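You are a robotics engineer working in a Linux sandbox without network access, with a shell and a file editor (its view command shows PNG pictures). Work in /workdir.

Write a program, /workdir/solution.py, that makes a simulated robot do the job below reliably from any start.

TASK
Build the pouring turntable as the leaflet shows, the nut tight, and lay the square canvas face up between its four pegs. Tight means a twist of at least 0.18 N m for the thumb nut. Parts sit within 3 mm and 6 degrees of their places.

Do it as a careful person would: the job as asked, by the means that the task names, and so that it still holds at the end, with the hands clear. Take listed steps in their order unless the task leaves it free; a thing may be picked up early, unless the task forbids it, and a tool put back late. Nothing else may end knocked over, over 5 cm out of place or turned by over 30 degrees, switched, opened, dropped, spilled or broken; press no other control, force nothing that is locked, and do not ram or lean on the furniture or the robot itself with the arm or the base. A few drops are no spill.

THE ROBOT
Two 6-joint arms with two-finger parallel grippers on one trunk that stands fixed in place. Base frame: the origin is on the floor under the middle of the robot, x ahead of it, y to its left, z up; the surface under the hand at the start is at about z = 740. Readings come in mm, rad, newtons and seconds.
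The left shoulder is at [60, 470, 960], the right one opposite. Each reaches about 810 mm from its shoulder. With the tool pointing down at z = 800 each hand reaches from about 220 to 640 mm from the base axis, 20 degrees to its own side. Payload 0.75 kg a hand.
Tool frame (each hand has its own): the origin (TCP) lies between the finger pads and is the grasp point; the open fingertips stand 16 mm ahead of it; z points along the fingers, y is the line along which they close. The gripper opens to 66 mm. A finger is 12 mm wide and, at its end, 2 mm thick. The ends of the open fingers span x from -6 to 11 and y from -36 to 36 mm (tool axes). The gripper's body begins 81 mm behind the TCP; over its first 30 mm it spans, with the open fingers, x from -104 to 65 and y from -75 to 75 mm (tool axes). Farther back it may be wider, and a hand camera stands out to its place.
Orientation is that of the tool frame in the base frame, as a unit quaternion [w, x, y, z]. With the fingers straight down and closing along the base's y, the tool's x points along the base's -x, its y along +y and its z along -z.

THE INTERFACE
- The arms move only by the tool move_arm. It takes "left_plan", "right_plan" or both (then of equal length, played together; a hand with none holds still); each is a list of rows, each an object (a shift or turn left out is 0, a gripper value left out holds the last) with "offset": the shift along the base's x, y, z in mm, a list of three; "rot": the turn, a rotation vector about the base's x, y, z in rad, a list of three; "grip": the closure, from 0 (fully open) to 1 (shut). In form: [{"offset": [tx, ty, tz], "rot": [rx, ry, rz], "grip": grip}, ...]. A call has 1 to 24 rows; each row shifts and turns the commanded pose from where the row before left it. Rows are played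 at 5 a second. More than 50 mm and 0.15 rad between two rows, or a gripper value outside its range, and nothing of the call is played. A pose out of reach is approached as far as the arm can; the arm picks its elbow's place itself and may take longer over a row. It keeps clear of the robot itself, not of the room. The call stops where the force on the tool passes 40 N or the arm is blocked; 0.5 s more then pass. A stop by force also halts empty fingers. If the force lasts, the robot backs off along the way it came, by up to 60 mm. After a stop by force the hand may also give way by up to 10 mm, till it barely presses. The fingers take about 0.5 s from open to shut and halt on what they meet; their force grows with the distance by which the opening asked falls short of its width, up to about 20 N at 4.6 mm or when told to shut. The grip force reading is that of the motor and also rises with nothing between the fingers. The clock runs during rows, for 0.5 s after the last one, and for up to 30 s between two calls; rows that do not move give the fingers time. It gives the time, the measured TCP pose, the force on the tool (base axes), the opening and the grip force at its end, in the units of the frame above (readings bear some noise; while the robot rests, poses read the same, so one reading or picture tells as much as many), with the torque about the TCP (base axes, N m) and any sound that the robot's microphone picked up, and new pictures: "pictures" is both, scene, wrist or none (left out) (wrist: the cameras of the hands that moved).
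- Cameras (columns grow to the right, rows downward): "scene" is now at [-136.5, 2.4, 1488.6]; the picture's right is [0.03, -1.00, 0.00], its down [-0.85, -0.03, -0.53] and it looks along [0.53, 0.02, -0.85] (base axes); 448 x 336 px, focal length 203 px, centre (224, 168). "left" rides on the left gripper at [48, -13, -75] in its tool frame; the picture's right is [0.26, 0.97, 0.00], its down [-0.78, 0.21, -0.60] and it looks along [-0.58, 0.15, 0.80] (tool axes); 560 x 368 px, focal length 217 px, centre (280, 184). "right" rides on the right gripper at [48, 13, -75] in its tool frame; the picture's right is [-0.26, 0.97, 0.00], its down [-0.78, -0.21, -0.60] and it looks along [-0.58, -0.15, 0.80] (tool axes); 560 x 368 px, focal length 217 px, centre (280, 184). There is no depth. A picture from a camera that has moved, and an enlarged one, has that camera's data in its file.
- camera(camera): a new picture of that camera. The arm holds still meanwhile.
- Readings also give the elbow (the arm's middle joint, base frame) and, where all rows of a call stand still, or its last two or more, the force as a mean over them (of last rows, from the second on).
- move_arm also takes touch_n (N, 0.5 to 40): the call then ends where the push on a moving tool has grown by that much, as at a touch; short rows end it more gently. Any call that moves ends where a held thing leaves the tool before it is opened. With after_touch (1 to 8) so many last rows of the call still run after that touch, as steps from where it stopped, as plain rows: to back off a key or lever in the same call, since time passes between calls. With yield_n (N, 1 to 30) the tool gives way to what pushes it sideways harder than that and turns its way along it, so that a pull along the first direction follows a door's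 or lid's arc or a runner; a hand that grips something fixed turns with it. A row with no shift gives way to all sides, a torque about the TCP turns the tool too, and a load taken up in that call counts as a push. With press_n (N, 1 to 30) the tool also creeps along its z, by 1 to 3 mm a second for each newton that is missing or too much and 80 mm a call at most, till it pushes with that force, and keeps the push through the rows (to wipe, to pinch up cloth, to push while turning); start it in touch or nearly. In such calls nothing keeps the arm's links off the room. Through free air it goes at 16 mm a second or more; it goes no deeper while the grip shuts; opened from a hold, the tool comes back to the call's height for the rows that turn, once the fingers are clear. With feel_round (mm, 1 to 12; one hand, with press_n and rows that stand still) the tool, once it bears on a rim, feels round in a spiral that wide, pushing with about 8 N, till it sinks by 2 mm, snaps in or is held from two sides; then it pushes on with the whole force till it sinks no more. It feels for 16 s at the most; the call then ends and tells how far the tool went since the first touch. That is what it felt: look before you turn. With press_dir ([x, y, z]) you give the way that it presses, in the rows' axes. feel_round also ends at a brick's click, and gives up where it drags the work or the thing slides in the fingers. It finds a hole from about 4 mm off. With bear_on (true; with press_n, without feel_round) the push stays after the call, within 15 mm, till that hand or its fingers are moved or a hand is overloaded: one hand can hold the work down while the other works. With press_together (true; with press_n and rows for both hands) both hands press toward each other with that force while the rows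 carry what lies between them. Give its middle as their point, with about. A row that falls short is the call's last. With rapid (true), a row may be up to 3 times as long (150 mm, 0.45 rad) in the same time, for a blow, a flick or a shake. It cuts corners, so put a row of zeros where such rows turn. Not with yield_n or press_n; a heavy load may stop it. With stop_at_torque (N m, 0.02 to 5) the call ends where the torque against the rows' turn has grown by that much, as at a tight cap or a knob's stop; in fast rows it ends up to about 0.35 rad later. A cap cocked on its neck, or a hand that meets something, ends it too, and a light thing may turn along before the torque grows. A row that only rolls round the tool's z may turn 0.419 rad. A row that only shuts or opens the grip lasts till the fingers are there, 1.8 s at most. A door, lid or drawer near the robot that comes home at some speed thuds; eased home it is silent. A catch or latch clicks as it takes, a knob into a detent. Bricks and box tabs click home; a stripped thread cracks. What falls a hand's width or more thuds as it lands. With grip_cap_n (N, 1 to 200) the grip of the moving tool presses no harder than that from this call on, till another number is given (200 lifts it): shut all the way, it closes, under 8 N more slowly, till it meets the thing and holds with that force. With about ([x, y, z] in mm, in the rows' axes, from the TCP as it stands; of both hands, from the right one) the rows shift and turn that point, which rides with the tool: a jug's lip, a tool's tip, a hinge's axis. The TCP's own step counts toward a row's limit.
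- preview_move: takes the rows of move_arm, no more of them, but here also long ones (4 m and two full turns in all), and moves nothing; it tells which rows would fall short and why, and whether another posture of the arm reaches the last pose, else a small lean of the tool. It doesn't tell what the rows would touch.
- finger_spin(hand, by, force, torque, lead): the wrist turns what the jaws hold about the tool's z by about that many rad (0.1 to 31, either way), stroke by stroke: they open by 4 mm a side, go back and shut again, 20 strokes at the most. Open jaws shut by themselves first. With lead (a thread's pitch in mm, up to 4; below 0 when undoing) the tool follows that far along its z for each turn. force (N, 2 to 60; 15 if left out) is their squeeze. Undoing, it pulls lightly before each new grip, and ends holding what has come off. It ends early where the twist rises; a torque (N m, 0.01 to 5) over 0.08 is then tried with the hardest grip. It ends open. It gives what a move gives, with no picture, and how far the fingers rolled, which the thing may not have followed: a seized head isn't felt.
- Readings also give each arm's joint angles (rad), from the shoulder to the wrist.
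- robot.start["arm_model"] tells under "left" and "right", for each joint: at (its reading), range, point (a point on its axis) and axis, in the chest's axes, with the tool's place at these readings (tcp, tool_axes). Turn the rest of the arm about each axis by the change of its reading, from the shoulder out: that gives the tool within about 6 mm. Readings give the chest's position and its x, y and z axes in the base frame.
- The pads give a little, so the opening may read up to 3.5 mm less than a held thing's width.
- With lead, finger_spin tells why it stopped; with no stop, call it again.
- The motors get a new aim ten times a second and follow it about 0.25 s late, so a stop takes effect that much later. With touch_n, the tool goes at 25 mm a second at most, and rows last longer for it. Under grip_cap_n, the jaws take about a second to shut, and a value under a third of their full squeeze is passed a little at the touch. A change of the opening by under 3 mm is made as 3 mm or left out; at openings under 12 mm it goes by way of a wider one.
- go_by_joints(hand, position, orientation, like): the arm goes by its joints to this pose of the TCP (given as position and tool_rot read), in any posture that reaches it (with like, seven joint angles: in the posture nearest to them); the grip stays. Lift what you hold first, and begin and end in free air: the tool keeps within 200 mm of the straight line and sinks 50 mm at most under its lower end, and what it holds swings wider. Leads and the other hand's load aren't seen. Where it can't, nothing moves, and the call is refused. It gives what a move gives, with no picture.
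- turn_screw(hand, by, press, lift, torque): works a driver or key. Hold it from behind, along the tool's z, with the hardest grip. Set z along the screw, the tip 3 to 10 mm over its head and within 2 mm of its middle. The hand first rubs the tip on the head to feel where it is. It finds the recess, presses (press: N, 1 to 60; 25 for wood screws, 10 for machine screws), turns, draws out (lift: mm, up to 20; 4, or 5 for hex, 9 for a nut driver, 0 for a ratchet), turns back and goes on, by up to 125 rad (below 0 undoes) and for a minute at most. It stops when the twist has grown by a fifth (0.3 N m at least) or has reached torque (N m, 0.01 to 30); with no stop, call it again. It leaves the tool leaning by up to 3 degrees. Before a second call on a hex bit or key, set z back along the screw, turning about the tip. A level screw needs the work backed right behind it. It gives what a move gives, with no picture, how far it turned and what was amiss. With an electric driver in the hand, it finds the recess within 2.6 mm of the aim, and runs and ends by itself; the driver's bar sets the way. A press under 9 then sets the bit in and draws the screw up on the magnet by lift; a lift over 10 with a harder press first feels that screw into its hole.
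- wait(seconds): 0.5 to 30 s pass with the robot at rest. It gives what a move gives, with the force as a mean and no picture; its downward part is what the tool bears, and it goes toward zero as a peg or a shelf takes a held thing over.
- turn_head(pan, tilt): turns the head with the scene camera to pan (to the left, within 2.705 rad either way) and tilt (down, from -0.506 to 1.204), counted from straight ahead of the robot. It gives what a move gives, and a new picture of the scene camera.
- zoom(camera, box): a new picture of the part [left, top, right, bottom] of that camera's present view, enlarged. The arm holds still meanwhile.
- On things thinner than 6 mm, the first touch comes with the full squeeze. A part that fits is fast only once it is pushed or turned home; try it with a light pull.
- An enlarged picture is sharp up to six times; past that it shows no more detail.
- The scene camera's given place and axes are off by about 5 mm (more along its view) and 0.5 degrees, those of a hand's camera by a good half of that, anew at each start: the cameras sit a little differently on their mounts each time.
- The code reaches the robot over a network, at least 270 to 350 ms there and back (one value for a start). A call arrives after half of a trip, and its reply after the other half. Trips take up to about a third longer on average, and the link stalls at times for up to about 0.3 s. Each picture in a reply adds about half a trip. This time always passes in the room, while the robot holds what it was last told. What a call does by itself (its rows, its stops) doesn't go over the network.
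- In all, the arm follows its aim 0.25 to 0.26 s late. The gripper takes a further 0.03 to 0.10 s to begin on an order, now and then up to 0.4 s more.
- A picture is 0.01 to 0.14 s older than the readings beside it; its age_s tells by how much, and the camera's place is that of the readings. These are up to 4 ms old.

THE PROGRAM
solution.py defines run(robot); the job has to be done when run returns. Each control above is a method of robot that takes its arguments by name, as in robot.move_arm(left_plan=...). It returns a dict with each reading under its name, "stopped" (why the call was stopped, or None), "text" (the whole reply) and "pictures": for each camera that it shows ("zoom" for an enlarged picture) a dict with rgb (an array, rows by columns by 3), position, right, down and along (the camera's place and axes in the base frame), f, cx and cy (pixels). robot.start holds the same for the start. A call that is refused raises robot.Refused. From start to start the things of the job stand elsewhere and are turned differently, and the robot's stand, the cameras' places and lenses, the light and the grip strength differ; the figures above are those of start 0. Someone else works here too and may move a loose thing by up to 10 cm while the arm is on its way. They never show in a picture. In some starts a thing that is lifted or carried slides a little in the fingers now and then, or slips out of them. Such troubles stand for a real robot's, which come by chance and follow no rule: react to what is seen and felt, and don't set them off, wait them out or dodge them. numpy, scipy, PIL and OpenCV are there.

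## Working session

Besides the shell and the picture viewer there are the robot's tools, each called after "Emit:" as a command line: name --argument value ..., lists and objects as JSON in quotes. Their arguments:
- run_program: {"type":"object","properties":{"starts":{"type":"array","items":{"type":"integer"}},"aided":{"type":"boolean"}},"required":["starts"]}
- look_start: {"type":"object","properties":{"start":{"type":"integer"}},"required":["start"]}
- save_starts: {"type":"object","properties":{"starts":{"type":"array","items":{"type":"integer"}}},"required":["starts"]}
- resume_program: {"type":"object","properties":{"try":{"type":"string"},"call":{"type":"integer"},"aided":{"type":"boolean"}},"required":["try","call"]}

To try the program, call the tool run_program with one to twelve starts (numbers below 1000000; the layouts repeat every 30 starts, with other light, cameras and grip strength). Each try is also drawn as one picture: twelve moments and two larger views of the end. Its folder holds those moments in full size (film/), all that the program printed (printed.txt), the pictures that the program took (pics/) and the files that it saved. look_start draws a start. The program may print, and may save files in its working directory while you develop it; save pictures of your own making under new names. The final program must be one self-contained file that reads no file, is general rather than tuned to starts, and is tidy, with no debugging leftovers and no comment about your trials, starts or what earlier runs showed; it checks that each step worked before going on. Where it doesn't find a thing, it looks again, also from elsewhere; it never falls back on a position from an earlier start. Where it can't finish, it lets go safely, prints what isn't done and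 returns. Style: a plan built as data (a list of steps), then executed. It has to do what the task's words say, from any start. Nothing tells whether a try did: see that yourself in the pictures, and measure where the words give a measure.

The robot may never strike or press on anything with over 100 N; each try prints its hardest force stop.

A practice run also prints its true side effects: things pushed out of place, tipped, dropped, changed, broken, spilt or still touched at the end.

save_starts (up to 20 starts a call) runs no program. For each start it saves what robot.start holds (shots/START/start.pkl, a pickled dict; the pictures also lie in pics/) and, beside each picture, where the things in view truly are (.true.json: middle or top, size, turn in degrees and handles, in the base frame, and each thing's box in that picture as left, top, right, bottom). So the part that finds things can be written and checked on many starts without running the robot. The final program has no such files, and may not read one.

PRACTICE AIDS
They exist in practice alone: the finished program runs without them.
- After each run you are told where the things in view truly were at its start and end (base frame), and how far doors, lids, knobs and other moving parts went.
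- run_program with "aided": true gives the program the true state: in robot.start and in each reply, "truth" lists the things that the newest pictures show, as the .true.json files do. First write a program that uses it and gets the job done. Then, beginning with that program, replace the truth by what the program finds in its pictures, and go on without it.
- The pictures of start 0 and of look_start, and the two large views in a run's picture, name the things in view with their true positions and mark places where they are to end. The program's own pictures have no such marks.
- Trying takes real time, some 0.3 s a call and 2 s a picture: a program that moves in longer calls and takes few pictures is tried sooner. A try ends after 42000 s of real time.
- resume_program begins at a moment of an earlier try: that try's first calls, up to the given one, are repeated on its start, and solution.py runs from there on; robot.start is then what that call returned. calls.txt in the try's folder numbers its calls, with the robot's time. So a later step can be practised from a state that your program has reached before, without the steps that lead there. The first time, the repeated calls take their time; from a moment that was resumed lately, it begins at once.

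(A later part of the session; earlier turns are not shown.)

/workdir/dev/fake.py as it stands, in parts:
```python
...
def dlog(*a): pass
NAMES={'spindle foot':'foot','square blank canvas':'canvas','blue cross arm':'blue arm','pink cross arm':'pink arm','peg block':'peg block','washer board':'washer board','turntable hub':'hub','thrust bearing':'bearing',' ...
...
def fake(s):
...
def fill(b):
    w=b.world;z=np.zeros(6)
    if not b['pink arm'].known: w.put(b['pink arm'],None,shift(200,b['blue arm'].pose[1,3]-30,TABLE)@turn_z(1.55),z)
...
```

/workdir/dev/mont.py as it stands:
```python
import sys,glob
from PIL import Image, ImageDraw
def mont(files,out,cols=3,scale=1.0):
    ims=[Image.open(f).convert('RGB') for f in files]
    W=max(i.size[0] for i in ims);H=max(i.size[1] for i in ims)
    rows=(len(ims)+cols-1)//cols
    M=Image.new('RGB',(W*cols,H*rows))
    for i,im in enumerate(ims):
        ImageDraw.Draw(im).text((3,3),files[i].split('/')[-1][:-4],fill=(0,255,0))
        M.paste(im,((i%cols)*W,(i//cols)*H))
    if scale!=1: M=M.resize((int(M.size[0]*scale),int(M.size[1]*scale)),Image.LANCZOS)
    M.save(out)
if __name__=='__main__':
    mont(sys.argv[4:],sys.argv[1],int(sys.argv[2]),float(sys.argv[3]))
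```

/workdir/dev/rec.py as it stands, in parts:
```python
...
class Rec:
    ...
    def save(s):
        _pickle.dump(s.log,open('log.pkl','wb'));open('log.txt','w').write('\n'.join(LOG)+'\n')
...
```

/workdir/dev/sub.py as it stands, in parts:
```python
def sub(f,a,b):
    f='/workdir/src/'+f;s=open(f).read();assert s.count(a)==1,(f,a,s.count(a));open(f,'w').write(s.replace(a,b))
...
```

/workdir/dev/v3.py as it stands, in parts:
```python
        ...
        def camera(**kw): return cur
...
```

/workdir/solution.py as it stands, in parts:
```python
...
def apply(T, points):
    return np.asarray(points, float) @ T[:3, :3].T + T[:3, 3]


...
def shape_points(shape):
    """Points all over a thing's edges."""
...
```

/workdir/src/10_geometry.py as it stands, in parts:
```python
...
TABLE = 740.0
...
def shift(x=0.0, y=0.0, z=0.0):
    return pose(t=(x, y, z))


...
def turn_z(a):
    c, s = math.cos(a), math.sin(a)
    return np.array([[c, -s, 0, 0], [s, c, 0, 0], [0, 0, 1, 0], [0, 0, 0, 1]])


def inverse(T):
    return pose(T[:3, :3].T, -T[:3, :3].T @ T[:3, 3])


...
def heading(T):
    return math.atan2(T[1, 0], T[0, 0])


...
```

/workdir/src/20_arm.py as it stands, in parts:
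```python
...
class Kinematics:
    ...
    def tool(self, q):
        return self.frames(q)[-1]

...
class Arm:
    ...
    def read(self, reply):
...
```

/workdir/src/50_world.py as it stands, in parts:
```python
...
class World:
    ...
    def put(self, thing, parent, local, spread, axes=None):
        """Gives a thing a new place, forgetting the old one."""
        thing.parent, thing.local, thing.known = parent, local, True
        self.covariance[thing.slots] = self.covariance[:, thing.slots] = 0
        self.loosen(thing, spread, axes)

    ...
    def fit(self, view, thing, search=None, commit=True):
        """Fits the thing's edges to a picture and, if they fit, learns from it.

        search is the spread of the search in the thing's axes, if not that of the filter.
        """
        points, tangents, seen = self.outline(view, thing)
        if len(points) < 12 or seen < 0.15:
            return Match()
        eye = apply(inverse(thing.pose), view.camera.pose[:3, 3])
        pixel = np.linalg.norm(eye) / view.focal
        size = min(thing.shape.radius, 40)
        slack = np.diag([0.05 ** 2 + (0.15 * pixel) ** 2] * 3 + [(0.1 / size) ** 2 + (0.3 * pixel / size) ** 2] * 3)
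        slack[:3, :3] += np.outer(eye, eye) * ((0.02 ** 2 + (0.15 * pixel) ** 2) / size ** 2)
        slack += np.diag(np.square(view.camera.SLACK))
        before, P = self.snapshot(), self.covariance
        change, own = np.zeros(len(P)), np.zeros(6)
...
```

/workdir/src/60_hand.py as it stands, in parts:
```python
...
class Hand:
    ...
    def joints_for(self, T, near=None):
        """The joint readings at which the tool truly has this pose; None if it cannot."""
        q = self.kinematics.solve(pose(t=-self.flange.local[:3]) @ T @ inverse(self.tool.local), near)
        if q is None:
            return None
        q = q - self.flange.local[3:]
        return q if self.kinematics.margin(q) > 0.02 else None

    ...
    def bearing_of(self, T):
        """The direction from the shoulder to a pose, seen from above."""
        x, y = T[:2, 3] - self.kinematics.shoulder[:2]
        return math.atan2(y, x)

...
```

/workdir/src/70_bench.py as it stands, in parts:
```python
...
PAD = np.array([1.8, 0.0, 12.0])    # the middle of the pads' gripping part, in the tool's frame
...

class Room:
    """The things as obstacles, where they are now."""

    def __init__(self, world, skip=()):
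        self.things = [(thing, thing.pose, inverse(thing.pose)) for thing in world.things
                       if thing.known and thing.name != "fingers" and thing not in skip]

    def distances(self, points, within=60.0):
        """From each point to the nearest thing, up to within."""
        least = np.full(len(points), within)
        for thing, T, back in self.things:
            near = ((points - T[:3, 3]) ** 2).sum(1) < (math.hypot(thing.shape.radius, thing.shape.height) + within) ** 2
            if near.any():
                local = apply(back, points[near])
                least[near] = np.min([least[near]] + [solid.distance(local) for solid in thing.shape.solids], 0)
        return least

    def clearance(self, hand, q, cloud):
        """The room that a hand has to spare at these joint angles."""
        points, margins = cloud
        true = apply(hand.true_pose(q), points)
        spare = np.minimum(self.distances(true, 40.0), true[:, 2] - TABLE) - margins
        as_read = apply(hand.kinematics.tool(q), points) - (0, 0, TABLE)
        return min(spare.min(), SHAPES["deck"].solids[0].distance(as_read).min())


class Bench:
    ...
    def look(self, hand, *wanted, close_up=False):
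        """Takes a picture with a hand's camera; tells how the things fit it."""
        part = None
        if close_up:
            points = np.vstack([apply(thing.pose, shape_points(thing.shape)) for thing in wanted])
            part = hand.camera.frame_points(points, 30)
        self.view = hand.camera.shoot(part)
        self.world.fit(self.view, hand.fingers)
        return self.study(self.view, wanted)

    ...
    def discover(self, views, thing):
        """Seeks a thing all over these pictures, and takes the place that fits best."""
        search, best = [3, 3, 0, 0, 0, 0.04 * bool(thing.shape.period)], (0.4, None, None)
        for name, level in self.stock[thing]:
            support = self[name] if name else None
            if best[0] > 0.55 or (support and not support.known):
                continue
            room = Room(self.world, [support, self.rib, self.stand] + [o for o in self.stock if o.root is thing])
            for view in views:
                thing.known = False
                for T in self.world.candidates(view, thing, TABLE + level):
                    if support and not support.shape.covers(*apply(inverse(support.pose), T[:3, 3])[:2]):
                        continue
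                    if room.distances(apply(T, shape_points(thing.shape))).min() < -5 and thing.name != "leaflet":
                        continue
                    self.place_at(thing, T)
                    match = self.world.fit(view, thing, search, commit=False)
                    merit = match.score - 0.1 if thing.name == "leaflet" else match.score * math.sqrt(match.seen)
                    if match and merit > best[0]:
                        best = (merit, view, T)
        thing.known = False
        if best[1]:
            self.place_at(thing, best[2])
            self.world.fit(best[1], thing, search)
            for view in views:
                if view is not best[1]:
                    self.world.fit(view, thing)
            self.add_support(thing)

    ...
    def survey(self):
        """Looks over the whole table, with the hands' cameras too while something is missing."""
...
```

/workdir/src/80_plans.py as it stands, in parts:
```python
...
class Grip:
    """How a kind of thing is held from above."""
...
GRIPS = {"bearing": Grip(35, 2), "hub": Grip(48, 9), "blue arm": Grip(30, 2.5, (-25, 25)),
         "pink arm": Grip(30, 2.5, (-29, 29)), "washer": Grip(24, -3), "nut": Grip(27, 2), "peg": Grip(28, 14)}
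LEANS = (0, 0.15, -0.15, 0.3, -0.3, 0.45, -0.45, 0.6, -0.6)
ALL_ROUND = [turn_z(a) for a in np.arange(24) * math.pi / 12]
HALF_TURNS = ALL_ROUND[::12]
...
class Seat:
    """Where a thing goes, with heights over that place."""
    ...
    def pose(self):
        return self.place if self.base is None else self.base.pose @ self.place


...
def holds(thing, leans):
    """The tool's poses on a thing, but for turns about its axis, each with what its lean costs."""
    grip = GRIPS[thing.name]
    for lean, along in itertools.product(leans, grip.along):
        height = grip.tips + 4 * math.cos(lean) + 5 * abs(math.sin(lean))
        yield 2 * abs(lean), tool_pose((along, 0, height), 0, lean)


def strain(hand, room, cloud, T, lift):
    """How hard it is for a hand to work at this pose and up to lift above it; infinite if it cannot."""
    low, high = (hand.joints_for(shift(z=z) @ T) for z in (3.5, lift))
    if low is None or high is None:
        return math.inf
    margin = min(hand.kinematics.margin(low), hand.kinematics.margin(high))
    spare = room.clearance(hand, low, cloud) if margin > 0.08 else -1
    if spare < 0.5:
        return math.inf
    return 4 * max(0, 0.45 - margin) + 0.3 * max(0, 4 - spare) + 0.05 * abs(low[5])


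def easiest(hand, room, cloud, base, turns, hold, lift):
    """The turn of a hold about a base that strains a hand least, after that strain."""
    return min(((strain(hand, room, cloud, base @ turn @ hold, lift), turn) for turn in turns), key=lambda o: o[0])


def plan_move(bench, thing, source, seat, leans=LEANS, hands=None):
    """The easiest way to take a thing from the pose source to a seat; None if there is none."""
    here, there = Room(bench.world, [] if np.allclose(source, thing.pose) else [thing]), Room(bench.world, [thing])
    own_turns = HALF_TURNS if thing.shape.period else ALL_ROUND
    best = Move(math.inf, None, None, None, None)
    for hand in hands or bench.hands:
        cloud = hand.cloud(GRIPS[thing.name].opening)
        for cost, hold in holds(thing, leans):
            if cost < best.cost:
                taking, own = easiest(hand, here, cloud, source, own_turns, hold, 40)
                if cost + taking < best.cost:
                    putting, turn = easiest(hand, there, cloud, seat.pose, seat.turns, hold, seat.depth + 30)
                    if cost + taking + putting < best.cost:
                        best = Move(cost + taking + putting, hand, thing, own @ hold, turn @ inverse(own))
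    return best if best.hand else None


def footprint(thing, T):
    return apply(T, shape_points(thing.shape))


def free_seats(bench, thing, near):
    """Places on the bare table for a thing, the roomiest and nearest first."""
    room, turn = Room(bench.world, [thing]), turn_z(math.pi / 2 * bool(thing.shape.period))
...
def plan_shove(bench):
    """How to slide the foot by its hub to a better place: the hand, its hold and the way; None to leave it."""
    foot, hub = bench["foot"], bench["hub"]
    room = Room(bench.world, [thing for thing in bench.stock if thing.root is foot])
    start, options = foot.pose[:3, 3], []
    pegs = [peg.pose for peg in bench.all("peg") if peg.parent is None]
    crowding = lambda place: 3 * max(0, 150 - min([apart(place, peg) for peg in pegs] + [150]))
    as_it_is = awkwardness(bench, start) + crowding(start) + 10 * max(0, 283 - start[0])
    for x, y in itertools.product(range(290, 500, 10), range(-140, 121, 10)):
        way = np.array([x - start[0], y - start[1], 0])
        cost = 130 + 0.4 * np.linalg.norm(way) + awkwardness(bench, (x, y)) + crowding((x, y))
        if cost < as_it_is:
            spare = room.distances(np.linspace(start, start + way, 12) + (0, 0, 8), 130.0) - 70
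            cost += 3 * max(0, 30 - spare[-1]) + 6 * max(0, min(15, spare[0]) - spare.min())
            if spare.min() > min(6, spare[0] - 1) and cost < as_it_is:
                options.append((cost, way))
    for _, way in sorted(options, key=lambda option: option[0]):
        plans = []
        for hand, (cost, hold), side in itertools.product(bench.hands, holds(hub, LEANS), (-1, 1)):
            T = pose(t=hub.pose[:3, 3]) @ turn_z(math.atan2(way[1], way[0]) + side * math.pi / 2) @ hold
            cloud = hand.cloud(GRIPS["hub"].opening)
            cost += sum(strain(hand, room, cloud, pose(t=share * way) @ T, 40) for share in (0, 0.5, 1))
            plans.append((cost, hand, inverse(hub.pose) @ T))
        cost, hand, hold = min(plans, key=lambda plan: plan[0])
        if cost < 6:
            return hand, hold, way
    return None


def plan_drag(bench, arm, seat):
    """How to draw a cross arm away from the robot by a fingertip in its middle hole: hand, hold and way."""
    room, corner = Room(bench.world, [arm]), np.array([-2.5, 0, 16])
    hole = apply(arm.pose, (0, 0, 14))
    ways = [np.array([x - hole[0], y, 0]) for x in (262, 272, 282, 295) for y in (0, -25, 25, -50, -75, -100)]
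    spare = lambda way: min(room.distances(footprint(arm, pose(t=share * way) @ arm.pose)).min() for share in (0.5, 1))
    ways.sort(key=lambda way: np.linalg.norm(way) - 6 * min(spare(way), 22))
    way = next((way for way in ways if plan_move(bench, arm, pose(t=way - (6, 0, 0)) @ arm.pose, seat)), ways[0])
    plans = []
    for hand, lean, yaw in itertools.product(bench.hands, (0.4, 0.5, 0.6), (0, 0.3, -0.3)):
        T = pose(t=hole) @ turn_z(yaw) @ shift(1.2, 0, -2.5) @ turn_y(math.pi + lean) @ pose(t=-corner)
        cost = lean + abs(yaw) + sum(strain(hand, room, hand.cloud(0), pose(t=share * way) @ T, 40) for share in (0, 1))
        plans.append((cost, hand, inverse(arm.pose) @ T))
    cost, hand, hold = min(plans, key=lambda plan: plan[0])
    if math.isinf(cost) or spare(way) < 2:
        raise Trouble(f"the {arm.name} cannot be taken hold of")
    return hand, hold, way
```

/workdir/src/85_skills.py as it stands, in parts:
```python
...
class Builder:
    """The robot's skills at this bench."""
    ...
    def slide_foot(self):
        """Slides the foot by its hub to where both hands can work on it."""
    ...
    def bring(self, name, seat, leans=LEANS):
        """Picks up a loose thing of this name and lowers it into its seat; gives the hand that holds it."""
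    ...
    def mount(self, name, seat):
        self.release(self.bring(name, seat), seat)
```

```bash
cd /workdir && cat src/85_skills.py dev/ex10.py dev/rec.py dev/lg.sh dev/fake.py dev/t17.py
```

```text
# ---------------------------------------------------------------- working

class Builder:
    """The robot's skills at this bench."""

    def __init__(self, robot):
        self.robot, self.bench = robot, Bench(robot)
        self.world = self.bench.world

    def see(self, hand, *things, close_up=False):
        """Looks at things, twice if need be, and fails if one is not where it should be.

        A mounted thing may be hidden, so long as the foot is made out.
        """
        if hand.held:
            self.check_grip(hand)
            self.world.loosen(hand.held, [0.3, 0, 0.3, 0, 0.01, 0], inverse(hand.held.local) @ pose(t=PAD))
        wanted = list(dict.fromkeys(one for thing in things for one in (thing.root, thing)))
        for zoomed in (close_up, not close_up):
            matches = self.bench.look(hand, *wanted, close_up=zoomed)
            lost = [thing for thing in things if not (matches[thing] or matches[thing].seen < 0.4 and matches[thing.root])]
            if not lost:
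                return matches
        raise Trouble(f"the {lost[0].name} is not where it should be")

    @staticmethod
    def check_grip(hand):
        if not -5 < hand.arm.gap - GRIPS[hand.held.name].width < 2:
            raise Trouble(f"the {hand.held.name} is not in the fingers")

    def approach(self, hand, thing, hold, gap):
        """Brings the open hand down to a hold on a thing, by sight."""
        goal = lambda height: shift(z=height) @ thing.pose @ hold
        for other in self.bench.hands:
            if other is not hand and not other.busy:
                self.bench.park(other)
        self.bench.travel(hand, goal(40), gap)
        self.see(hand, thing)
        hand.hover(goal(32))
        hand.go(goal(11))
        hand.hover(goal(8))
        self.see(hand, thing)
        if np.linalg.norm(hand.settle(goal(0))) > 3:
            raise Trouble(f"the {hand.side} hand does not get to the {thing.name}")

    def pick(self, move):
        hand, thing = move.hand, move.thing
        self.approach(hand, thing, move.hold, GRIPS[thing.name].opening)
        off = apply(inverse(hand.tool.pose), apply(thing.pose @ move.hold, PAD)) - PAD
        hand.set_gap(0)
        self.world.put(thing, hand.tool, shift(off[0], 0, off[2]) @ inverse(move.hold),
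                       [0.8, 0.25, 0.6, 0.01, 0.03, 0.01], move.hold @ pose(t=PAD))
        hand.held = thing
        self.check_grip(hand)
        hand.rise(35)
        self.check_grip(hand)

    def lower(self, hand, seat, turn, glide):
        """Lowers the held thing into its seat step by step; False if it meets something on the way.

        glide is the upward force that the arm's friction shows on a free way down.
        """
        offset = lambda: (seat.pose @ turn)[:3, 3] - hand.held.pose[:3, 3]
        heights = [-offset()[2]]
        dlog('   lower', round(glide))
        while heights[-1] > seat.drop + 0.6:
            inside = heights[-1] < seat.depth - 4
            hand.trim(offset() * (0.3 if inside else 0.8), min(heights[-1] - seat.drop + 0.5, 5 if inside else 2.5))
            heights.append(-offset()[2])
            LOG[-1] += f' | {heights[-1]:.1f} e{np.linalg.norm(offset()[:2]):.1f} F{hand.arm.force[2]:.0f}'
            if hand.arm.force[2] > glide + 4.5 or (len(heights) > 5 and heights[-6] - heights[-1] < 2):
                return heights[-1] < seat.home
        return True

    def insert(self, move, seat):
        """Carries the held thing to its seat and lowers it in."""
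        hand, thing = move.hand, move.thing
        goal = lambda height: shift(z=height) @ seat.pose @ move.turn @ inverse(thing.local)
        both = [thing] if seat.base is None else [seat.base, thing]
        self.bench.travel(hand, goal(seat.depth + 30))
        for _ in range(4):
            self.see(hand, *both)
            hand.go(goal(seat.depth + 12))
            glide = max(hand.arm.force[2], 1.0)
            hand.hover(goal(seat.depth + 10))
            self.see(hand, *both, close_up=True)
            hand.settle(goal(seat.depth + 3), 0.6)
            went_in = self.lower(hand, seat, move.turn, glide)
            if not went_in and seat.base is not None:
                hand.feel_in()
                dlog('   felt', (inverse(seat.pose) @ thing.pose)[:3, 3])
                went_in = self.lower(hand, seat, move.turn, glide)
            self.bench.let_spin(0.02)
            if went_in:
                self.see(hand, *both)
                miss = (inverse(seat.pose) @ thing.pose)[:3, 3]
                dlog('   miss', miss)
                if miss[2] < seat.home + 0.5 and math.hypot(*miss[:2]) < 3:
                    return
            hand.rise(seat.depth + 30 - (thing.pose[2, 3] - seat.pose[2, 3]))
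        raise Trouble(f"the {thing.name} does not go into its place")

    def release(self, hand, seat):
        """Lets go of the held thing in its seat, and checks from above that it lies there."""
        thing = hand.held
        turn = turn_z(heading(inverse(seat.pose) @ thing.pose))
        hand.arm.relax()
        hand.set_gap(GRIPS[thing.name].opening)
        hand.held = None
        if seat.base is None:
            self.world.put(thing, None, shift(*thing.pose[:2, 3], TABLE) @ turn_z(heading(thing.pose)),
                           [3, 3, 0.3, 0.003, 0.003, 0.03 * bool(thing.shape.period)])
        else:
            self.world.put(thing, seat.base, seat.place @ turn, [0.2, 0.2, 2, 0.004, 0.004, 0.02 * bool(thing.shape.period)])
        hand.rise(seat.depth + 18)
        self.see(hand, thing)
        proud = thing.pose[2, 3] - seat.pose[2, 3]
        dlog('   proud', round(proud, 2))
        if proud > 2:
            raise Trouble(f"the {thing.name} is not right down")
        if seat.base is not None:
            self.world.pin(thing, 2, seat.place[2, 3], 0.15)

    def slide_foot(self):
        """Slides the foot by its hub to where both hands can work on it."""
        foot, hub = self.bench["foot"], self.bench["hub"]
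        for _ in range(3):
            shove = plan_shove(self.bench)
            if shove is None:
                return
            hand, hold, way = shove
            dlog('shove', hand.side, way)
            self.approach(hand, hub, hold, GRIPS["hub"].opening)
            hand.set_gap(0)
            start = hand.tool.pose
            hand.go(pose(t=way * (1 + 20 / np.linalg.norm(way))) @ start, speed=8)
            hand.arm.relax()
            hand.set_gap(hand.OPEN)
            foot.local = pose(t=(hand.tool.pose[:3, 3] - start[:3, 3]) * (1, 1, 0)) @ foot.local
            self.world.loosen(foot, [4, 4, 0, 0, 0, 0])
            hand.rise(45)
            self.see(hand, foot, hub)

    def drag_out(self, arm, seat):
        """Draws a cross arm that lies too near the robot to be gripped out onto the table."""
        hand, hold, way = plan_drag(self.bench, arm, seat)
        dlog('drag', hand.side, way)
        self.approach(hand, arm, shift(z=3) @ hold, 0)
        start = hand.tool.pose
        hand.nudge((0, 0, -4))
        hand.go(pose(t=way) @ hand.tool.pose, speed=5, press_n=3, press_dir=[0, 0, -1])
        hand.arm.relax()
        arm.local = pose(t=(hand.tool.pose[:3, 3] - start[:3, 3]) * (1, 1, 0)) @ arm.local
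        self.world.loosen(arm, [4, 4, 0, 0, 0, 0.15])
        hand.rise(45)
        self.see(hand, arm)

    def relay(self, thing, seat, leans):
        """Sets a thing down where it can be gripped anew for its seat."""
        for stop in free_seats(self.bench, thing, seat.pose)[:40:2]:
            move = plan_move(self.bench, thing, stop.pose, seat, leans) and plan_move(self.bench, thing, thing.pose, stop)
            if move:
                self.pick(move)
                self.insert(move, stop)
                self.release(move.hand, stop)
                return True
        return False

    def bring(self, name, seat, leans=LEANS):
        """Picks up a loose thing of this name and lowers it into its seat; gives the hand that holds it."""
        loose = [thing for thing in self.bench.all(name) if thing.known and thing.parent is None]
        if not loose:
            raise Trouble(f"no {name} is to be found")
        for _ in range(3):
            moves = [move for thing in loose if (move := plan_move(self.bench, thing, thing.pose, seat, leans))]
            if moves:
                move = min(moves, key=lambda move: move.cost)
                dlog('move', name, move.hand.side, round(move.cost, 2), 'lean', round(math.pi - tilt(move.hold), 2))
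                self.pick(move)
                self.insert(move, seat)
                return move.hand
            if loose[0].shape.period and loose[0].pose[0, 3] < 280:
                self.drag_out(loose[0], seat)
            elif not self.relay(loose[0], seat, leans):
                break
        raise Trouble(f"the {name} cannot be brought to its place")

    def mount(self, name, seat):
        self.release(self.bring(name, seat), seat)


def run(robot):
    import traceback
    robot=Rec(robot);t0=_time.process_time()
    try:
        B=Builder(robot);b=B.bench;b.survey()
        dlog('== bearing');B.mount('bearing',Seat(b['foot'],shift(z=30),32,25))
        dlog('== hub');B.mount('hub',Seat(b['foot'],shift(z=41),21,14))
        dlog('== slide');B.slide_foot()
        yaw=b.right.bearing_of(b['hub'].pose)-heading(b['hub'].pose)+math.pi/4
        dlog('== blue');B.mount('blue arm',Seat(b['hub'],shift(z=28)@turn_z(yaw),23,14,0.5,ALL_ROUND[::6]))
        dlog('== pink');B.mount('pink arm',Seat(b['blue arm'],turn_z(math.pi/2),16,3.5,0.5,HALF_TURNS))
        dlog('== washer');B.mount('washer',Seat(b['hub'],shift(z=42),9,6,4))
        for arm,x in itertools.product(('blue arm','pink arm'),(-82,82)):
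            dlog('== peg');B.mount('peg',Seat(b[arm],shift(x,0,2),12,6))
        print('done')
    except Exception as e:
        dlog(traceback.format_exc());print(repr(e))
    finally: print('cpu %.0f'%(_time.process_time()-t0));robot.save()

# ---- development recorder
import pickle as _pickle, time as _time
np.set_printoptions(linewidth=200,suppress=True,precision=2)
LOG=[]
def dlog(*a): LOG.append(' '.join(str(x) for x in a))
NAMES={'spindle foot':'foot','square blank canvas':'canvas','blue cross arm':'blue arm','pink cross arm':'pink arm','peg block':'peg block','washer board':'washer board','turntable hub':'hub','thrust bearing':'bearing','canvas peg':'peg','steel washer':'washer','thumb nut':'nut','canvas stand block':'stand'}
class Rec:
    def __init__(s,robot):
        s._r=robot; s.start=robot.start; s.Refused=robot.Refused; s.log=[('start',{},robot.start)]; s.truth=[]; s.pics=0
        global REC; REC=s
    def __getattr__(s,name):
        def f(**kw):
            r=getattr(s._r,name)(**kw)
            if r.get('pictures'): s.truth=r.get('truth') or []; s.pics+=1
            s.log.append((name,kw,{k:(v if k!='pictures' else {c:{a:b for a,b in p.items() if a!='rgb'} for c,p in v.items()}) for k,v in r.items()}))
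            if r.get('stopped'): dlog(f'#{len(s.log)-1} STOPPED',r['stopped'])
            return r
        return f
    def save(s):
        _pickle.dump(s.log,open('log.pkl','wb'));open('log.txt','w').write('\n'.join(LOG)+'\n')
def _err(th):
    tr=REC.truth
    if isinstance(tr,dict): tr=tr.get('things',[])
    c=apply(th.pose,[0,0,th.shape.height/2])
    d=[c-np.array(t['centre']) for t in tr if NAMES.get(t['name'])==th.name]
    if not d: return ''
    return '(%.1f,%.1f,%.1f)'%tuple(min(d,key=np.linalg.norm))
_study=Bench.study
def study(self,view,wanted=()):
    m=_study(self,view,wanted)
    dlog(f'#{len(REC.log)-1} pic{REC.pics} {view.camera.name}:',', '.join(f"{'*' if t in wanted else ''}{t.name}{'' if x else '!'} {x.score:.2f}/{x.surprise:.1f}{_err(t) if t in wanted or t.name=='foot' else ''}" for t,x in m.items() if t in wanted or (x.seen and (not x or x.surprise>3 or t.name=='foot'))))
    if OVERLAY: overlay(self.world,view,f'ov{REC.pics:03d}.jpg')
    return m
Bench.study=study
_discover=Bench.discover
def discover(self,views,thing):
    _discover(self,views,thing)
    dlog('  discover',thing.name,thing.pose[:3,3].round() if thing.known else None,_err(thing) if thing.known else '')
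Bench.discover=discover
OVERLAY=True
def overlay(w,view,file):
    im=view.rgb.astype(np.uint8).copy()
    for t in w.things:
        if not t.known or not t.shape.edges: continue
        P,T,seen=w.outline(view,t)
        if len(P)<2: continue
        u,n,_,_=w.linearise(view,inverse(view.camera.pose)@t.pose,P,T);d,ww=view.nearest_edges(u,n,1.2)
        for a,b in zip(u,ww): cv2.circle(im,(int(round(a[0])),int(round(a[1]))),0,(0,255,0) if b>.25 else (255,0,0),-1)
    cv2.imwrite(file,im[...,::-1],[cv2.IMWRITE_JPEG_QUALITY,95,cv2.IMWRITE_JPEG_SAMPLING_FACTOR,cv2.IMWRITE_JPEG_SAMPLING_FACTOR_444])
#!/bin/bash
# lg.sh run [from-pattern] [width]
sed -n "/${2:-== bearing}/,\$p" /workdir/runs/$1/log.txt | grep -v "^  File\|^     *[~^]\|^    [a-zA-Z]\|Traceback" | sed 's/stopped in row //; s/; the commanded pose is now the measured one//; s/, or is held from two sides//' | cut -c1-${3:-230}
import sys,json,pickle,glob,time
for f in sorted(glob.glob('src/*.py')): exec(open(f).read())
np.set_printoptions(linewidth=200,suppress=True,precision=2)
LOG=['']
def dlog(*a): pass
NAMES={'spindle foot':'foot','square blank canvas':'canvas','blue cross arm':'blue arm','pink cross arm':'pink arm','peg block':'peg block','washer board':'washer board','turntable hub':'hub','thrust bearing':'bearing','canvas peg':'peg','steel washer':'washer','thumb nut':'nut','leaflet':'leaflet'}
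def truth(s):
    seen={}
    for c in ['scene','left','right']:
        for t in json.load(open(f'shots/{s}/pics/000_{c}.true.json'))['things']: seen[(t['name'],tuple(t['centre']))]=t
    return list(seen.values())
def fake(s):
    class Rb: start=pickle.load(open(f'shots/{s}/start.pkl','rb'))
    B=Builder(Rb);b=B.bench
    for t in truth(s):
        n=NAMES.get(t['name'])
        if not n: continue
        th=next(x for x in b.all(n) if not x.known);c=t['centre'];yaw=math.radians(t['yaw'])
        if n=='leaflet': T=shift(c[0],c[1],TABLE)@turn_z(yaw+math.pi/2)@shift(-71.5)
        else: T=shift(c[0],c[1],round(c[2]-th.shape.height/2+.3))@turn_z(yaw)
        b.world.put(th,None,T,np.zeros(6))
    for n in ('canvas','washer'):
        if b[n].known and (n=='canvas' or b['washer board'].known): b.add_support(b[n])
    return B,b
def assemble(b,upto):
    w=b.world;z=np.zeros(6)
    w.put(b['bearing'],b['foot'],shift(z=30),z);w.put(b['hub'],b['foot'],shift(z=41),z)
def fill(b):
    w=b.world;z=np.zeros(6)
    if not b['pink arm'].known: w.put(b['pink arm'],None,shift(200,b['blue arm'].pose[1,3]-30,TABLE)@turn_z(1.55),z)
def shove(b):
    p=plan_shove(b)
    if p: b['foot'].local=pose(t=p[2])@b['foot'].local
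exec(open('dev/fake.py').read())
z=np.zeros(6)
for s in range(20):
    B,b=fake(s);fill(b);assemble(b,2);shove(b);w=b.world
    yaw=b.right.bearing_of(b['hub'].pose)-heading(b['hub'].pose)+math.pi/4
    seat=Seat(b['hub'],shift(z=28)@turn_z(yaw),23,14,0.5,ALL_ROUND[::6]);t=b['blue arm'];m=plan_move(b,t,t.pose,seat)
    msg=f"{s} blue {t.pose[:2,3].round()} {m and round(m.cost,1)}"
    w.put(t,b['hub'],seat.place@(m.turn if m else np.eye(4)),z)
    seat=Seat(b['blue arm'],turn_z(math.pi/2),16,3.5,0.5,HALF_TURNS);t=b['pink arm'];m=plan_move(b,t,t.pose,seat)
    msg+=f" pink {t.pose[:2,3].round()} {m and round(m.cost,1)}"
    if not m:
        t0=time.time()
        try: h,hold,way=plan_drag(b,t,seat);msg+=f' drag {h.side} {way} lean {math.pi-tilt(hold):.1f} %.1fs'%(time.time()-t0)
        except Trouble as e: msg+=str(e)
    print(msg)
```

```bash
cd /workdir && cat > /tmp/e.py <<'EOF'
exec(open('/workdir/dev/sub.py').read())
sub('src/80_plans.py','''def strain(hand, room, cloud, T, lift):
    """How hard it is for a hand to work at this pose and up to lift above it; infinite if it cannot."""
    low, high = (hand.joints_for(shift(z=z) @ T) for z in (3.5, lift))''','''def strain(hand, room, cloud, T, heights=(3.5, 40)):
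    """How hard it is for a hand to work between two heights over this pose; infinite if it cannot."""
    low, high = (hand.joints_for(shift(z=z) @ T) for z in heights)''')
sub('src/80_plans.py','''def easiest(hand, room, cloud, base, turns, hold, lift):
    """The turn of a hold about a base that strains a hand least, after that strain."""
    return min(((strain(hand, room, cloud, base @ turn @ hold, lift), turn) for turn in turns), key=lambda o: o[0])''','''def easiest(hand, room, cloud, base, turns, hold, heights=(3.5, 40)):
    """The turn of a hold about a base that strains a hand least, after that strain."""
    return min(((strain(hand, room, cloud, base @ turn @ hold, heights), turn) for turn in turns), key=lambda o: o[0])''')
sub('src/80_plans.py','own_turns, hold, 40)','own_turns, hold)')
sub('src/80_plans.py','seat.turns, hold, seat.depth + 30)','seat.turns, hold, (seat.drop + 3, seat.depth + 30))')
sub('src/80_plans.py','pose(t=share * way) @ T, 40) for share in (0, 0.5, 1))','pose(t=share * way) @ T) for share in (0, 0.5, 1))')
sub('src/80_plans.py','pose(t=share * way) @ T, 40) for share in (0, 1))','pose(t=share * way) @ T) for share in (0, 1))')
sub('src/80_plans.py','"nut": Grip(27, 2)','"nut": Grip(27, 2, (-PAD[0],))')
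EOF
python3 /tmp/e.py; cat dev/sub.py; python3 - <<'EOF'
import os
os.chdir('/workdir')
exec(open('dev/fake.py').read())
B,b=fake(0)
for c,h in holds(b['nut'],(0,)): print(h, inverse(h)[:3,3])
EOF
cat > dev/ex14.py <<'EOF'

def tr(*names):
    t=REC.truth
    if isinstance(t,dict): t=t.get('things',[])
    return ' '.join(f"{NAMES.get(x['name'])}:{np.round(x['centre'],1)} y{x['yaw']:.0f}" for x in t if NAMES.get(x['name']) in names)
def run(robot):
    import traceback
    robot=Rec(robot);t0=_time.process_time()
    try:
        B=Builder(robot);b=B.bench;b.survey()
        dlog('== bearing');B.mount('bearing',Seat(b['foot'],shift(z=30),32,25))
        dlog('== hub');B.mount('hub',Seat(b['foot'],shift(z=41),21,14))
        dlog('== slide');B.slide_foot()
        yaw=b.right.bearing_of(b['hub'].pose)-heading(b['hub'].pose)+math.pi/4
        dlog('== blue');B.mount('blue arm',Seat(b['hub'],shift(z=28)@turn_z(yaw),23,14,0.5,ALL_ROUND[::6]))
        dlog('== pink');B.mount('pink arm',Seat(b['blue arm'],turn_z(math.pi/2),16,3.5,0.5,HALF_TURNS))
        dlog('== washer');B.mount('washer',Seat(b['hub'],shift(z=42),9,6,4))
        dlog('== nut');h=B.bring('nut',Seat(b['hub'],shift(z=50),3,2.5,-1),(0,))
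        dlog(tr('nut','hub','blue arm'),h.tool.pose[:3,3],h.arm.force)
        for k in range(4):
            r=robot.finger_spin(hand=h.side,by=6.3 if k<2 else 20,force=15,torque=0.3,lead=1.25);h.arm.read(r)
            dlog(r['text'][:330].split('clock')[0]);robot.camera(camera=h.side)
            dlog(tr('nut','hub','blue arm'),h.tool.pose[:3,3],h.arm.force,h.arm.q)
        print('done')
    except Exception as e:
        dlog(traceback.format_exc());print(repr(e))
    finally: print('cpu %.0f'%(_time.process_time()-t0));robot.save()
EOF
```

```text
def sub(f,a,b):
    f='/workdir/src/'+f;s=open(f).read();assert s.count(a)==1,(f,a,s.count(a));open(f,'w').write(s.replace(a,b))
def between(f,a,b,new):
    f='/workdir/src/'+f;s=open(f).read();i=s.index(a);j=s.index(b,i) if b else len(s);open(f,'w').write(s[:i]+new+s[j:])
[[-1.   0.   0.   1.8]
 [ 0.   1.   0.   0. ]
 [-0.   0.  -1.  18. ]
 [ 0.   0.   0.   1. ]] [ 1.8  0.  18. ]Traceback (most recent call last):
  File "/tmp/e.py", line 2, in <module>
    sub('src/80_plans.py','''def strain(hand, room, cloud, T, lift):
    ~~~^^^^^^^^^^^^^^^^^^^^^^^^^^^^^^^^^^^^^^^^^^^^^^^^^^^^^^^^^^^^^
        """How hard it is for a hand to work at this pose and up to lift above it; infinite if it cannot."""
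        ^^^^^^^^^^^^^^^^^^^^^^^^^^^^^^^^^^^^^^^^^^^^^^^^^^^^^^^^^^^^^^^^^^^^^^^^^^^^^^^^^^^^^^^^^^^^^^^^^^^^
        low, high = (hand.joints_for(shift(z=z) @ T) for z in (3.5, lift))''','''def strain(hand, room, cloud, T, heights=(3.5, 40)):
        ^^^^^^^^^^^^^^^^^^^^^^^^^^^^^^^^^^^^^^^^^^^^^^^^^^^^^^^^^^^^^^^^^^^^^^^^^^^^^^^^^^^^^^^^^^^^^^^^^^^^^^^^^^^^^^^^^^^^^^^^^^^^^
        """How hard it is for a hand to work between two heights over this pose; infinite if it cannot."""
        ^^^^^^^^^^^^^^^^^^^^^^^^^^^^^^^^^^^^^^^^^^^^^^^^^^^^^^^^^^^^^^^^^^^^^^^^^^^^^^^^^^^^^^^^^^^^^^^^^^
        low, high = (hand.joints_for(shift(z=z) @ T) for z in heights)''')
        ^^^^^^^^^^^^^^^^^^^^^^^^^^^^^^^^^^^^^^^^^^^^^^^^^^^^^^^^^^^^^^^^^^
  File "<string>", line 2, in sub
FileNotFoundError: [Errno 2] No such file or directory: '/workdir/src/src/80_plans.py'
```

```bash
cd /workdir && sed -i "s#'src/#'#g" /tmp/e.py && python3 /tmp/e.py && cat src/*.py dev/rec.py dev/ex14.py > solution.py && python3 -c "import solution"
```

```text
(no output)
```

Emit:
run_program --starts '[13,4]' --aided true

```text
start 13: the program ran to its end; ended at 376 s after 239 calls; force stops 0; side effects: spin washer is still touched; spin washer does not stay where it was left; picture: runs/027_start13/film.png
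truly, at the start (base frame, mm): spindle foot middle [465.0, 104.0, 771.0], turned 169.0 degrees; turntable hub middle [285.0, 132.0, 765.0], turned 19.0 degrees; blue cross arm middle [287.0, -177.0, 747.0], turned -88.0 degrees; pink cross arm middle [204.0, -212.0, 747.0], turned -92.0 degrees; steel washer middle [469.0, -90.0, 757.0], turned -113.0 degrees; canvas peg middle [355.0, -42.0, 763.0], turned -88.0 degrees; canvas peg middle [356.0, -97.0, 763.0], turned -88.0 degrees; canvas peg middle [358.0, -152.0, 763.0], turned -88.0 degrees; canvas peg middle [320.0, -403.0, 759.0], turned -130.0 degrees; square blank canvas middle [422.0, 315.0, 788.0], turned -88.0 degrees; thumb nut middle [435.0, -151.0, 753.0], turned 164.0 degrees; peg block middle [357.0, -124.0, 748.0], turned -88.0 degrees; washer board middle [457.0, -118.0, 748.0], turned -113.0 degrees; canvas stand block middle [422.0, 315.0, 760.0], turned -88.0 degrees; leaflet middle [668.0, 5.0, 873.0], turned -88.0 degrees
truly, at the end (base frame, mm): spindle foot middle [306.0, 80.0, 771.0], turned 172.0 degrees; turntable hub middle [306.0, 80.0, 806.0], turned 38.0 degrees; blue cross arm middle [305.0, 80.0, 816.0], turned 21.0 degrees; pink cross arm middle [306.0, 81.0, 816.0], turned 111.0 degrees; steel washer middle [305.0, 80.0, 844.0], turned -67.0 degrees; canvas peg middle [355.0, -42.0, 763.0], turned -88.0 degrees; canvas peg middle [356.0, -97.0, 763.0], turned -88.0 degrees; canvas peg middle [358.0, -152.0, 763.0], turned -88.0 degrees; canvas peg middle [320.0, -403.0, 759.0], turned -130.0 degrees; square blank canvas middle [422.0, 315.0, 788.0], turned -88.0 degrees; thumb nut middle [435.0, -153.0, 753.0], turned 165.0 degrees; peg block middle [357.0, -124.0, 748.0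], turned -88.0 degrees; washer board middle [456.0, -119.0, 748.0], turned -112.0 degrees; canvas stand block middle [422.0, 315.0, 760.0], turned -88.0 degrees; leaflet middle [668.0, 5.0, 873.0], turned -88.0 degrees
Trouble('the hub is not where it should be')
cpu 16

start 4: the program ran to its end; ended at 66 s after 24 calls; force stops 0; side effects: none; picture: runs/027_start4/film.png
truly, at the start (base frame, mm): spindle foot middle [299.0, 42.0, 771.0], turned 170.0 degrees; thrust bearing middle [209.0, 186.0, 745.0], turned -177.0 degrees; turntable hub middle [427.0, 100.0, 765.0], turned -170.0 degrees; blue cross arm middle [280.0, -203.0, 747.0], turned -84.0 degrees; steel washer middle [480.0, -96.0, 757.0], turned -86.0 degrees; canvas peg middle [360.0, -123.0, 763.0], turned -94.0 degrees; canvas peg middle [356.0, -178.0, 763.0], turned -94.0 degrees; canvas peg middle [352.0, -233.0, 763.0], turned -94.0 degrees; canvas peg middle [315.0, -346.0, 759.0], turned 127.0 degrees; square blank canvas middle [415.0, 253.0, 788.0], turned -115.0 degrees; thumb nut middle [474.0, -170.0, 753.0], turned 104.0 degrees; washer board middle [482.0, -126.0, 748.0], turned -86.0 degrees; peg block middle [354.0, -205.0, 748.0], turned -94.0 degrees; leaflet middle [676.0, 50.0, 873.0], turned -75.0 degrees
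truly, at the end (base frame, mm): spindle foot middle [299.0, 42.0, 771.0], turned 170.0 degrees; turntable hub middle [427.0, 100.0, 765.0], turned -170.0 degrees; blue cross arm middle [280.0, -203.0, 747.0], turned -84.0 degrees; pink cross arm middle [199.0, -171.0, 747.0], turned -97.0 degrees; steel washer middle [480.0, -96.0, 757.0], turned -86.0 degrees; canvas peg middle [360.0, -123.0, 763.0], turned -94.0 degrees; canvas peg middle [356.0, -178.0, 763.0], turned -94.0 degrees; canvas peg middle [352.0, -233.0, 763.0], turned -94.0 degrees; canvas peg middle [315.0, -346.0, 759.0], turned 127.0 degrees; square blank canvas middle [415.0, 253.0, 788.0], turned -115.0 degrees; thumb nut middle [474.0, -170.0, 753.0], turned 104.0 degrees; peg block middle [354.0, -205.0, 748.0], turned -94.0 degrees; washer board middle [482.0, -126.0, 748.0], turned -86.0 degrees
Trouble('the bearing cannot be brought to its place')
cpu 15
```

```bash
cd /workdir && dev/lg.sh 027_start13 "== washer"; ls runs/027_start13/ov*.jpg | tail -6; python3 dev/mont.py /tmp/m.png 3 0.8 $(ls runs/027_start13/ov*.jpg | tail -6)
```

```text
== washer
move washer right 1.24 lean 0.3
#224 pic43 right: *washer 0.80/0.7(-3.0,-2.4,0.1)
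#229 pic44 right: *washer 0.85/0.7(-2.9,-2.4,0.2)
#236 pic45 right: *foot! 0.00/0.0(-3.2,-1.9,0.3), *hub 0.49/0.5(-3.3,-1.8,0.6), *washer 0.81/1.0(-3.2,-2.6,0.1)
#238 pic46 right: pink arm 0.69/3.4, *foot! 0.00/0.0(-3.1,-1.9,0.3), *hub! 0.00/0.0(-3.2,-1.8,0.6), *washer 0.82/0.4(-3.7,-2.8,1.1)
#239 pic47 right: *foot! 0.00/0.0(-3.2,-1.8,0.3), *hub! 0.00/0.0(-3.4,-1.8,0.6), *washer 0.82/0.2(-3.6,-1.8,0.5)
<run_path>.Trouble: the hub is not where it should be

runs/027_start13/ov042.jpg
runs/027_start13/ov043.jpg
runs/027_start13/ov044.jpg
runs/027_start13/ov045.jpg
runs/027_start13/ov046.jpg
runs/027_start13/ov047.jpg
```

View /tmp/m.png

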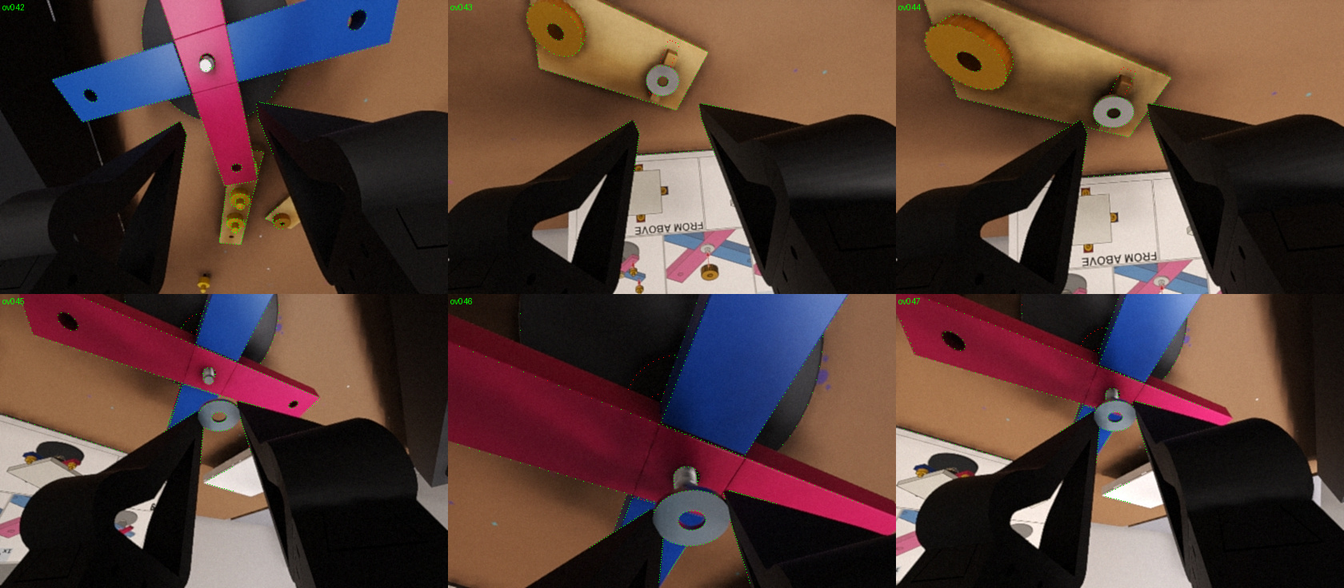

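```bash
cd /workdir && grep -n "discover" runs/027_start4/log.txt | tr '\n' ';' | cut -c1-900; cat > /tmp/t.py <<'EOF'
exec(open('dev/fake.py').read())
B,b=fake(4);fill(b);w=b.world;z=np.zeros(6)
w.put(b['bearing'],None,shift(209,186,TABLE),z)
t=b['bearing'];seat=Seat(b['foot'],shift(z=30),32,25)
room=Room(w)
for hand in b.hands:
    cloud=hand.cloud(50)
    for cost,hold in holds(t,LEANS):
        a=easiest(hand,room,cloud,t.pose,ALL_ROUND,hold);c=easiest(hand,Room(w,[t]),cloud,seat.pose,ALL_ROUND,hold,(3.5,62))
        print(hand.side,round(math.atan2(hold[0,2],-hold[2,2]),2),round(a[0],2),round(heading(a[1]),2),round(c[0],2))
EOF
python3 /tmp/t.py
```

```text
4:  discover canvas [411. 246. 780.] (-3.8,-6.6,0.5);5:  discover foot [297.  37. 740.] (-1.6,-5.5,-0.0);6:  discover leaflet [581.  20. 740.] ;7:  discover blue arm [ 277. -208.  740.] (-2.9,-5.3,-0.0);8:  discover pink arm None ;9:  discover peg block [ 349. -210.  740.] (-4.7,-4.9,0.0);10:  discover washer board [ 478. -130.  740.] (-4.1,-4.3,-4.0);11:  discover hub [424.  96. 740.] (-2.9,-3.9,0.5);12:  discover bearing [ 478. -102.  740.] (268.7,-287.9,0.5);13:  discover peg [ 357. -127.  744.] (-2.6,-4.3,-0.0);14:  discover peg [ 353. -182.  744.] (-2.8,-4.5,-0.0);15:  discover peg [ 349. -238.  744.] (-3.1,-4.7,-0.0);16:  discover peg [ 312. -351.  740.] (-3.0,-5.5,-0.0);17:  discover nut [ 472. -174.  748.] (-1.8,-4.2,0.5);18:  discover washer None ;20:  discover pink arm None ;21:  discover washer [207. 183. 740.] (-272.5,278.9,-16.0);23:  discover pink arm None ;25:  discover pi
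left 0.0 inf 0.0 0.01
left -0.15 inf 0.0 0.04
left 0.15 0.3 3.14 0.01
left -0.3 inf 0.0 0.06
left 0.3 0.12 -2.88 0.01
left -0.45 0.02 -0.26 0.06
left 0.45 0.23 -2.88 0.01
left -0.6 0.02 -0.26 0.05
left 0.6 0.14 -2.62 0.06
right 0.0 inf 0.0 0.78
right -0.15 inf 0.0 0.42
right 0.15 inf 0.0 0.27
right -0.3 inf 0.0 0.12
right 0.3 inf 0.0 0.0
right -0.45 inf 0.0 0.09
right 0.45 inf 0.0 0.0
right -0.6 inf 0.0 0.08
right 0.6 inf 0.0 0.0
```

```bash
cd /workdir && grep -v discover runs/027_start4/log.txt | head -12 | cut -c1-250; cat dev/replay.py dev/t16.py
```

```text
#6 pic4 scene: 
#6 pic4 scene: 
#6 pic4 scene: 
#8 pic5 left: foot 0.68/0.4(-3.0,-5.6,0.0)
#11 pic6 left: foot 0.62/1.1(-4.1,-4.5,0.0)
#14 pic7 left: 
#17 pic8 right: 
#20 pic9 right: foot 0.60/1.0(-1.7,-3.0,0.1)
#23 pic10 right: 
== bearing
Traceback (most recent call last):
  File "solution.py", line 1698, in run
"""exact replay: M=load(run) gives the module dict of that run's solution; play(M,run,upto) runs it till call upto."""
import sys,pickle,glob,os,numpy as np
from PIL import Image
class Stop(BaseException): pass
class Replay:
    class Refused(Exception): pass
    def __init__(s,run,upto=10**9):
        s.dir=os.path.abspath(f'/workdir/runs/{run}');s.log=pickle.load(open(s.dir+'/log.pkl','rb'));s.i=0;s.upto=upto;s.start=s.log[0][2]
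    def pic(s,i):
        k=sum(len(r.get('pictures') or ()) for _,_,r in s.log[1:i])
        f=sorted((f for f in glob.glob(f'{s.dir}/pics/*.png') if '/000_' not in f),key=lambda f:int(f.split('/')[-1].split('_')[0]))
        return np.array(Image.open(f[k]).convert('RGB'))
    def __getattr__(s,name):
        def f(**kw):
            s.i+=1
            if s.i>s.upto or s.i>=len(s.log): raise Stop
            n,k,r=s.log[s.i];assert n==name,(s.i,n,name)
            r=dict(r);r['pictures']={c:dict(p,rgb=s.pic(s.i)) for c,p in r.get('pictures',{}).items()}
            return r
        return f
def load(run):
    M={'__name__':'sol'};import types;m=types.ModuleType('sol');sys.modules['sol']=m;M=m.__dict__
    exec(open(f'/workdir/runs/{run}/solution.py').read(),M);M['OVERLAY']=False;M['Rec'].save=lambda s:None
    init=M['Builder'].__init__
    def keep(s,*a): init(s,*a);M['B']=s
    M['Builder'].__init__=keep
    return M
def play(M,run,upto=10**9):
    try: M['run'](Replay(run,upto))
    except Stop: pass
    return M['B']
exec(open('dev/replay.py').read())
import cv2
run=sys.argv[1];M=load(run);B=play(M,run,int(sys.argv[2]));b=B.bench;w=b.world;v=b.view;t=b[sys.argv[3]]
P,T,seen=w.outline(v,t);u,n,_,rows=w.linearise(v,M['inverse'](v.camera.pose)@t.pose,P,T);d,ww=v.nearest_edges(u,n,3)
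for p,a,dd,x in list(zip(P,u,d,ww))[::2]: print(p.round(),a.round(),round(dd,1),round(x,2),end=' ; ')
print();print('eye',M['apply'](M['inverse'](t.pose),v.camera.pose[:3,3]),v.focal)
im=cv2.resize(v.rgb.astype(np.uint8),None,fx=2.5,fy=2.5,interpolation=cv2.INTER_CUBIC);im=(255*(im/255.)**.6).astype(np.uint8)
for a in u: cv2.circle(im,(int((a[0]+.5)*2.5),int((a[1]+.5)*2.5)),1,(0,255,0),-1)
cv2.imwrite('/tmp/m.png',im[:600,:,::-1])
```

```bash
cd /workdir && cat > /tmp/e.py <<'EOF'
exec(open('/workdir/dev/sub.py').read())
sub('70_bench.py','''                    if room.distances(apply(T, shape_points(thing.shape))).min() < -5 and thing.name != "leaflet":
                        continue
''','''                    if thing.name != "leaflet" and (room.distances(footprint(thing, T)).min() < -5
                                                    or room.distances(apply(T, [(0, 0, 4)]))[0] < -2):
                        continue
''')
sub('80_plans.py','''def footprint(thing, T):
    return apply(T, shape_points(thing.shape))


''','')
sub('70_bench.py','''class Room:
''','''def footprint(thing, T):
    return apply(T, shape_points(thing.shape))


class Room:
''')
sub('70_bench.py','apply(thing.pose, shape_points(thing.shape)) for thing in wanted','footprint(thing, thing.pose) for thing in wanted')
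sub('50_world.py','''        if len(points) < 12 or seen < 0.15:
''','''        if len(points) < 12 or (seen < 0.15 and thing.parent is None):
''')
sub('85_skills.py','''        A mounted thing may be hidden, so long as the foot is made out.''','''        A part of the turntable may be hidden, so long as another part is made out.''')
sub('85_skills.py','''            lost = [thing for thing in things if not (matches[thing] or matches[thing].seen < 0.4 and matches[thing.root])]
''','''            made_out = {thing.root for thing, match in matches.items() if match}
            lost = [thing for thing in things
                    if not (matches[thing] or matches[thing].seen < 0.4 and thing.root in made_out)]
''')
sub('70_bench.py','''        if best[1]:
''','''        if best[1]:
            dlog('  merit', round(best[0], 2))
''')
EOF
python3 /tmp/e.py && cat src/*.py dev/rec.py dev/ex14.py > solution.py && python3 -c "import solution"
```

```text
(no output)
```

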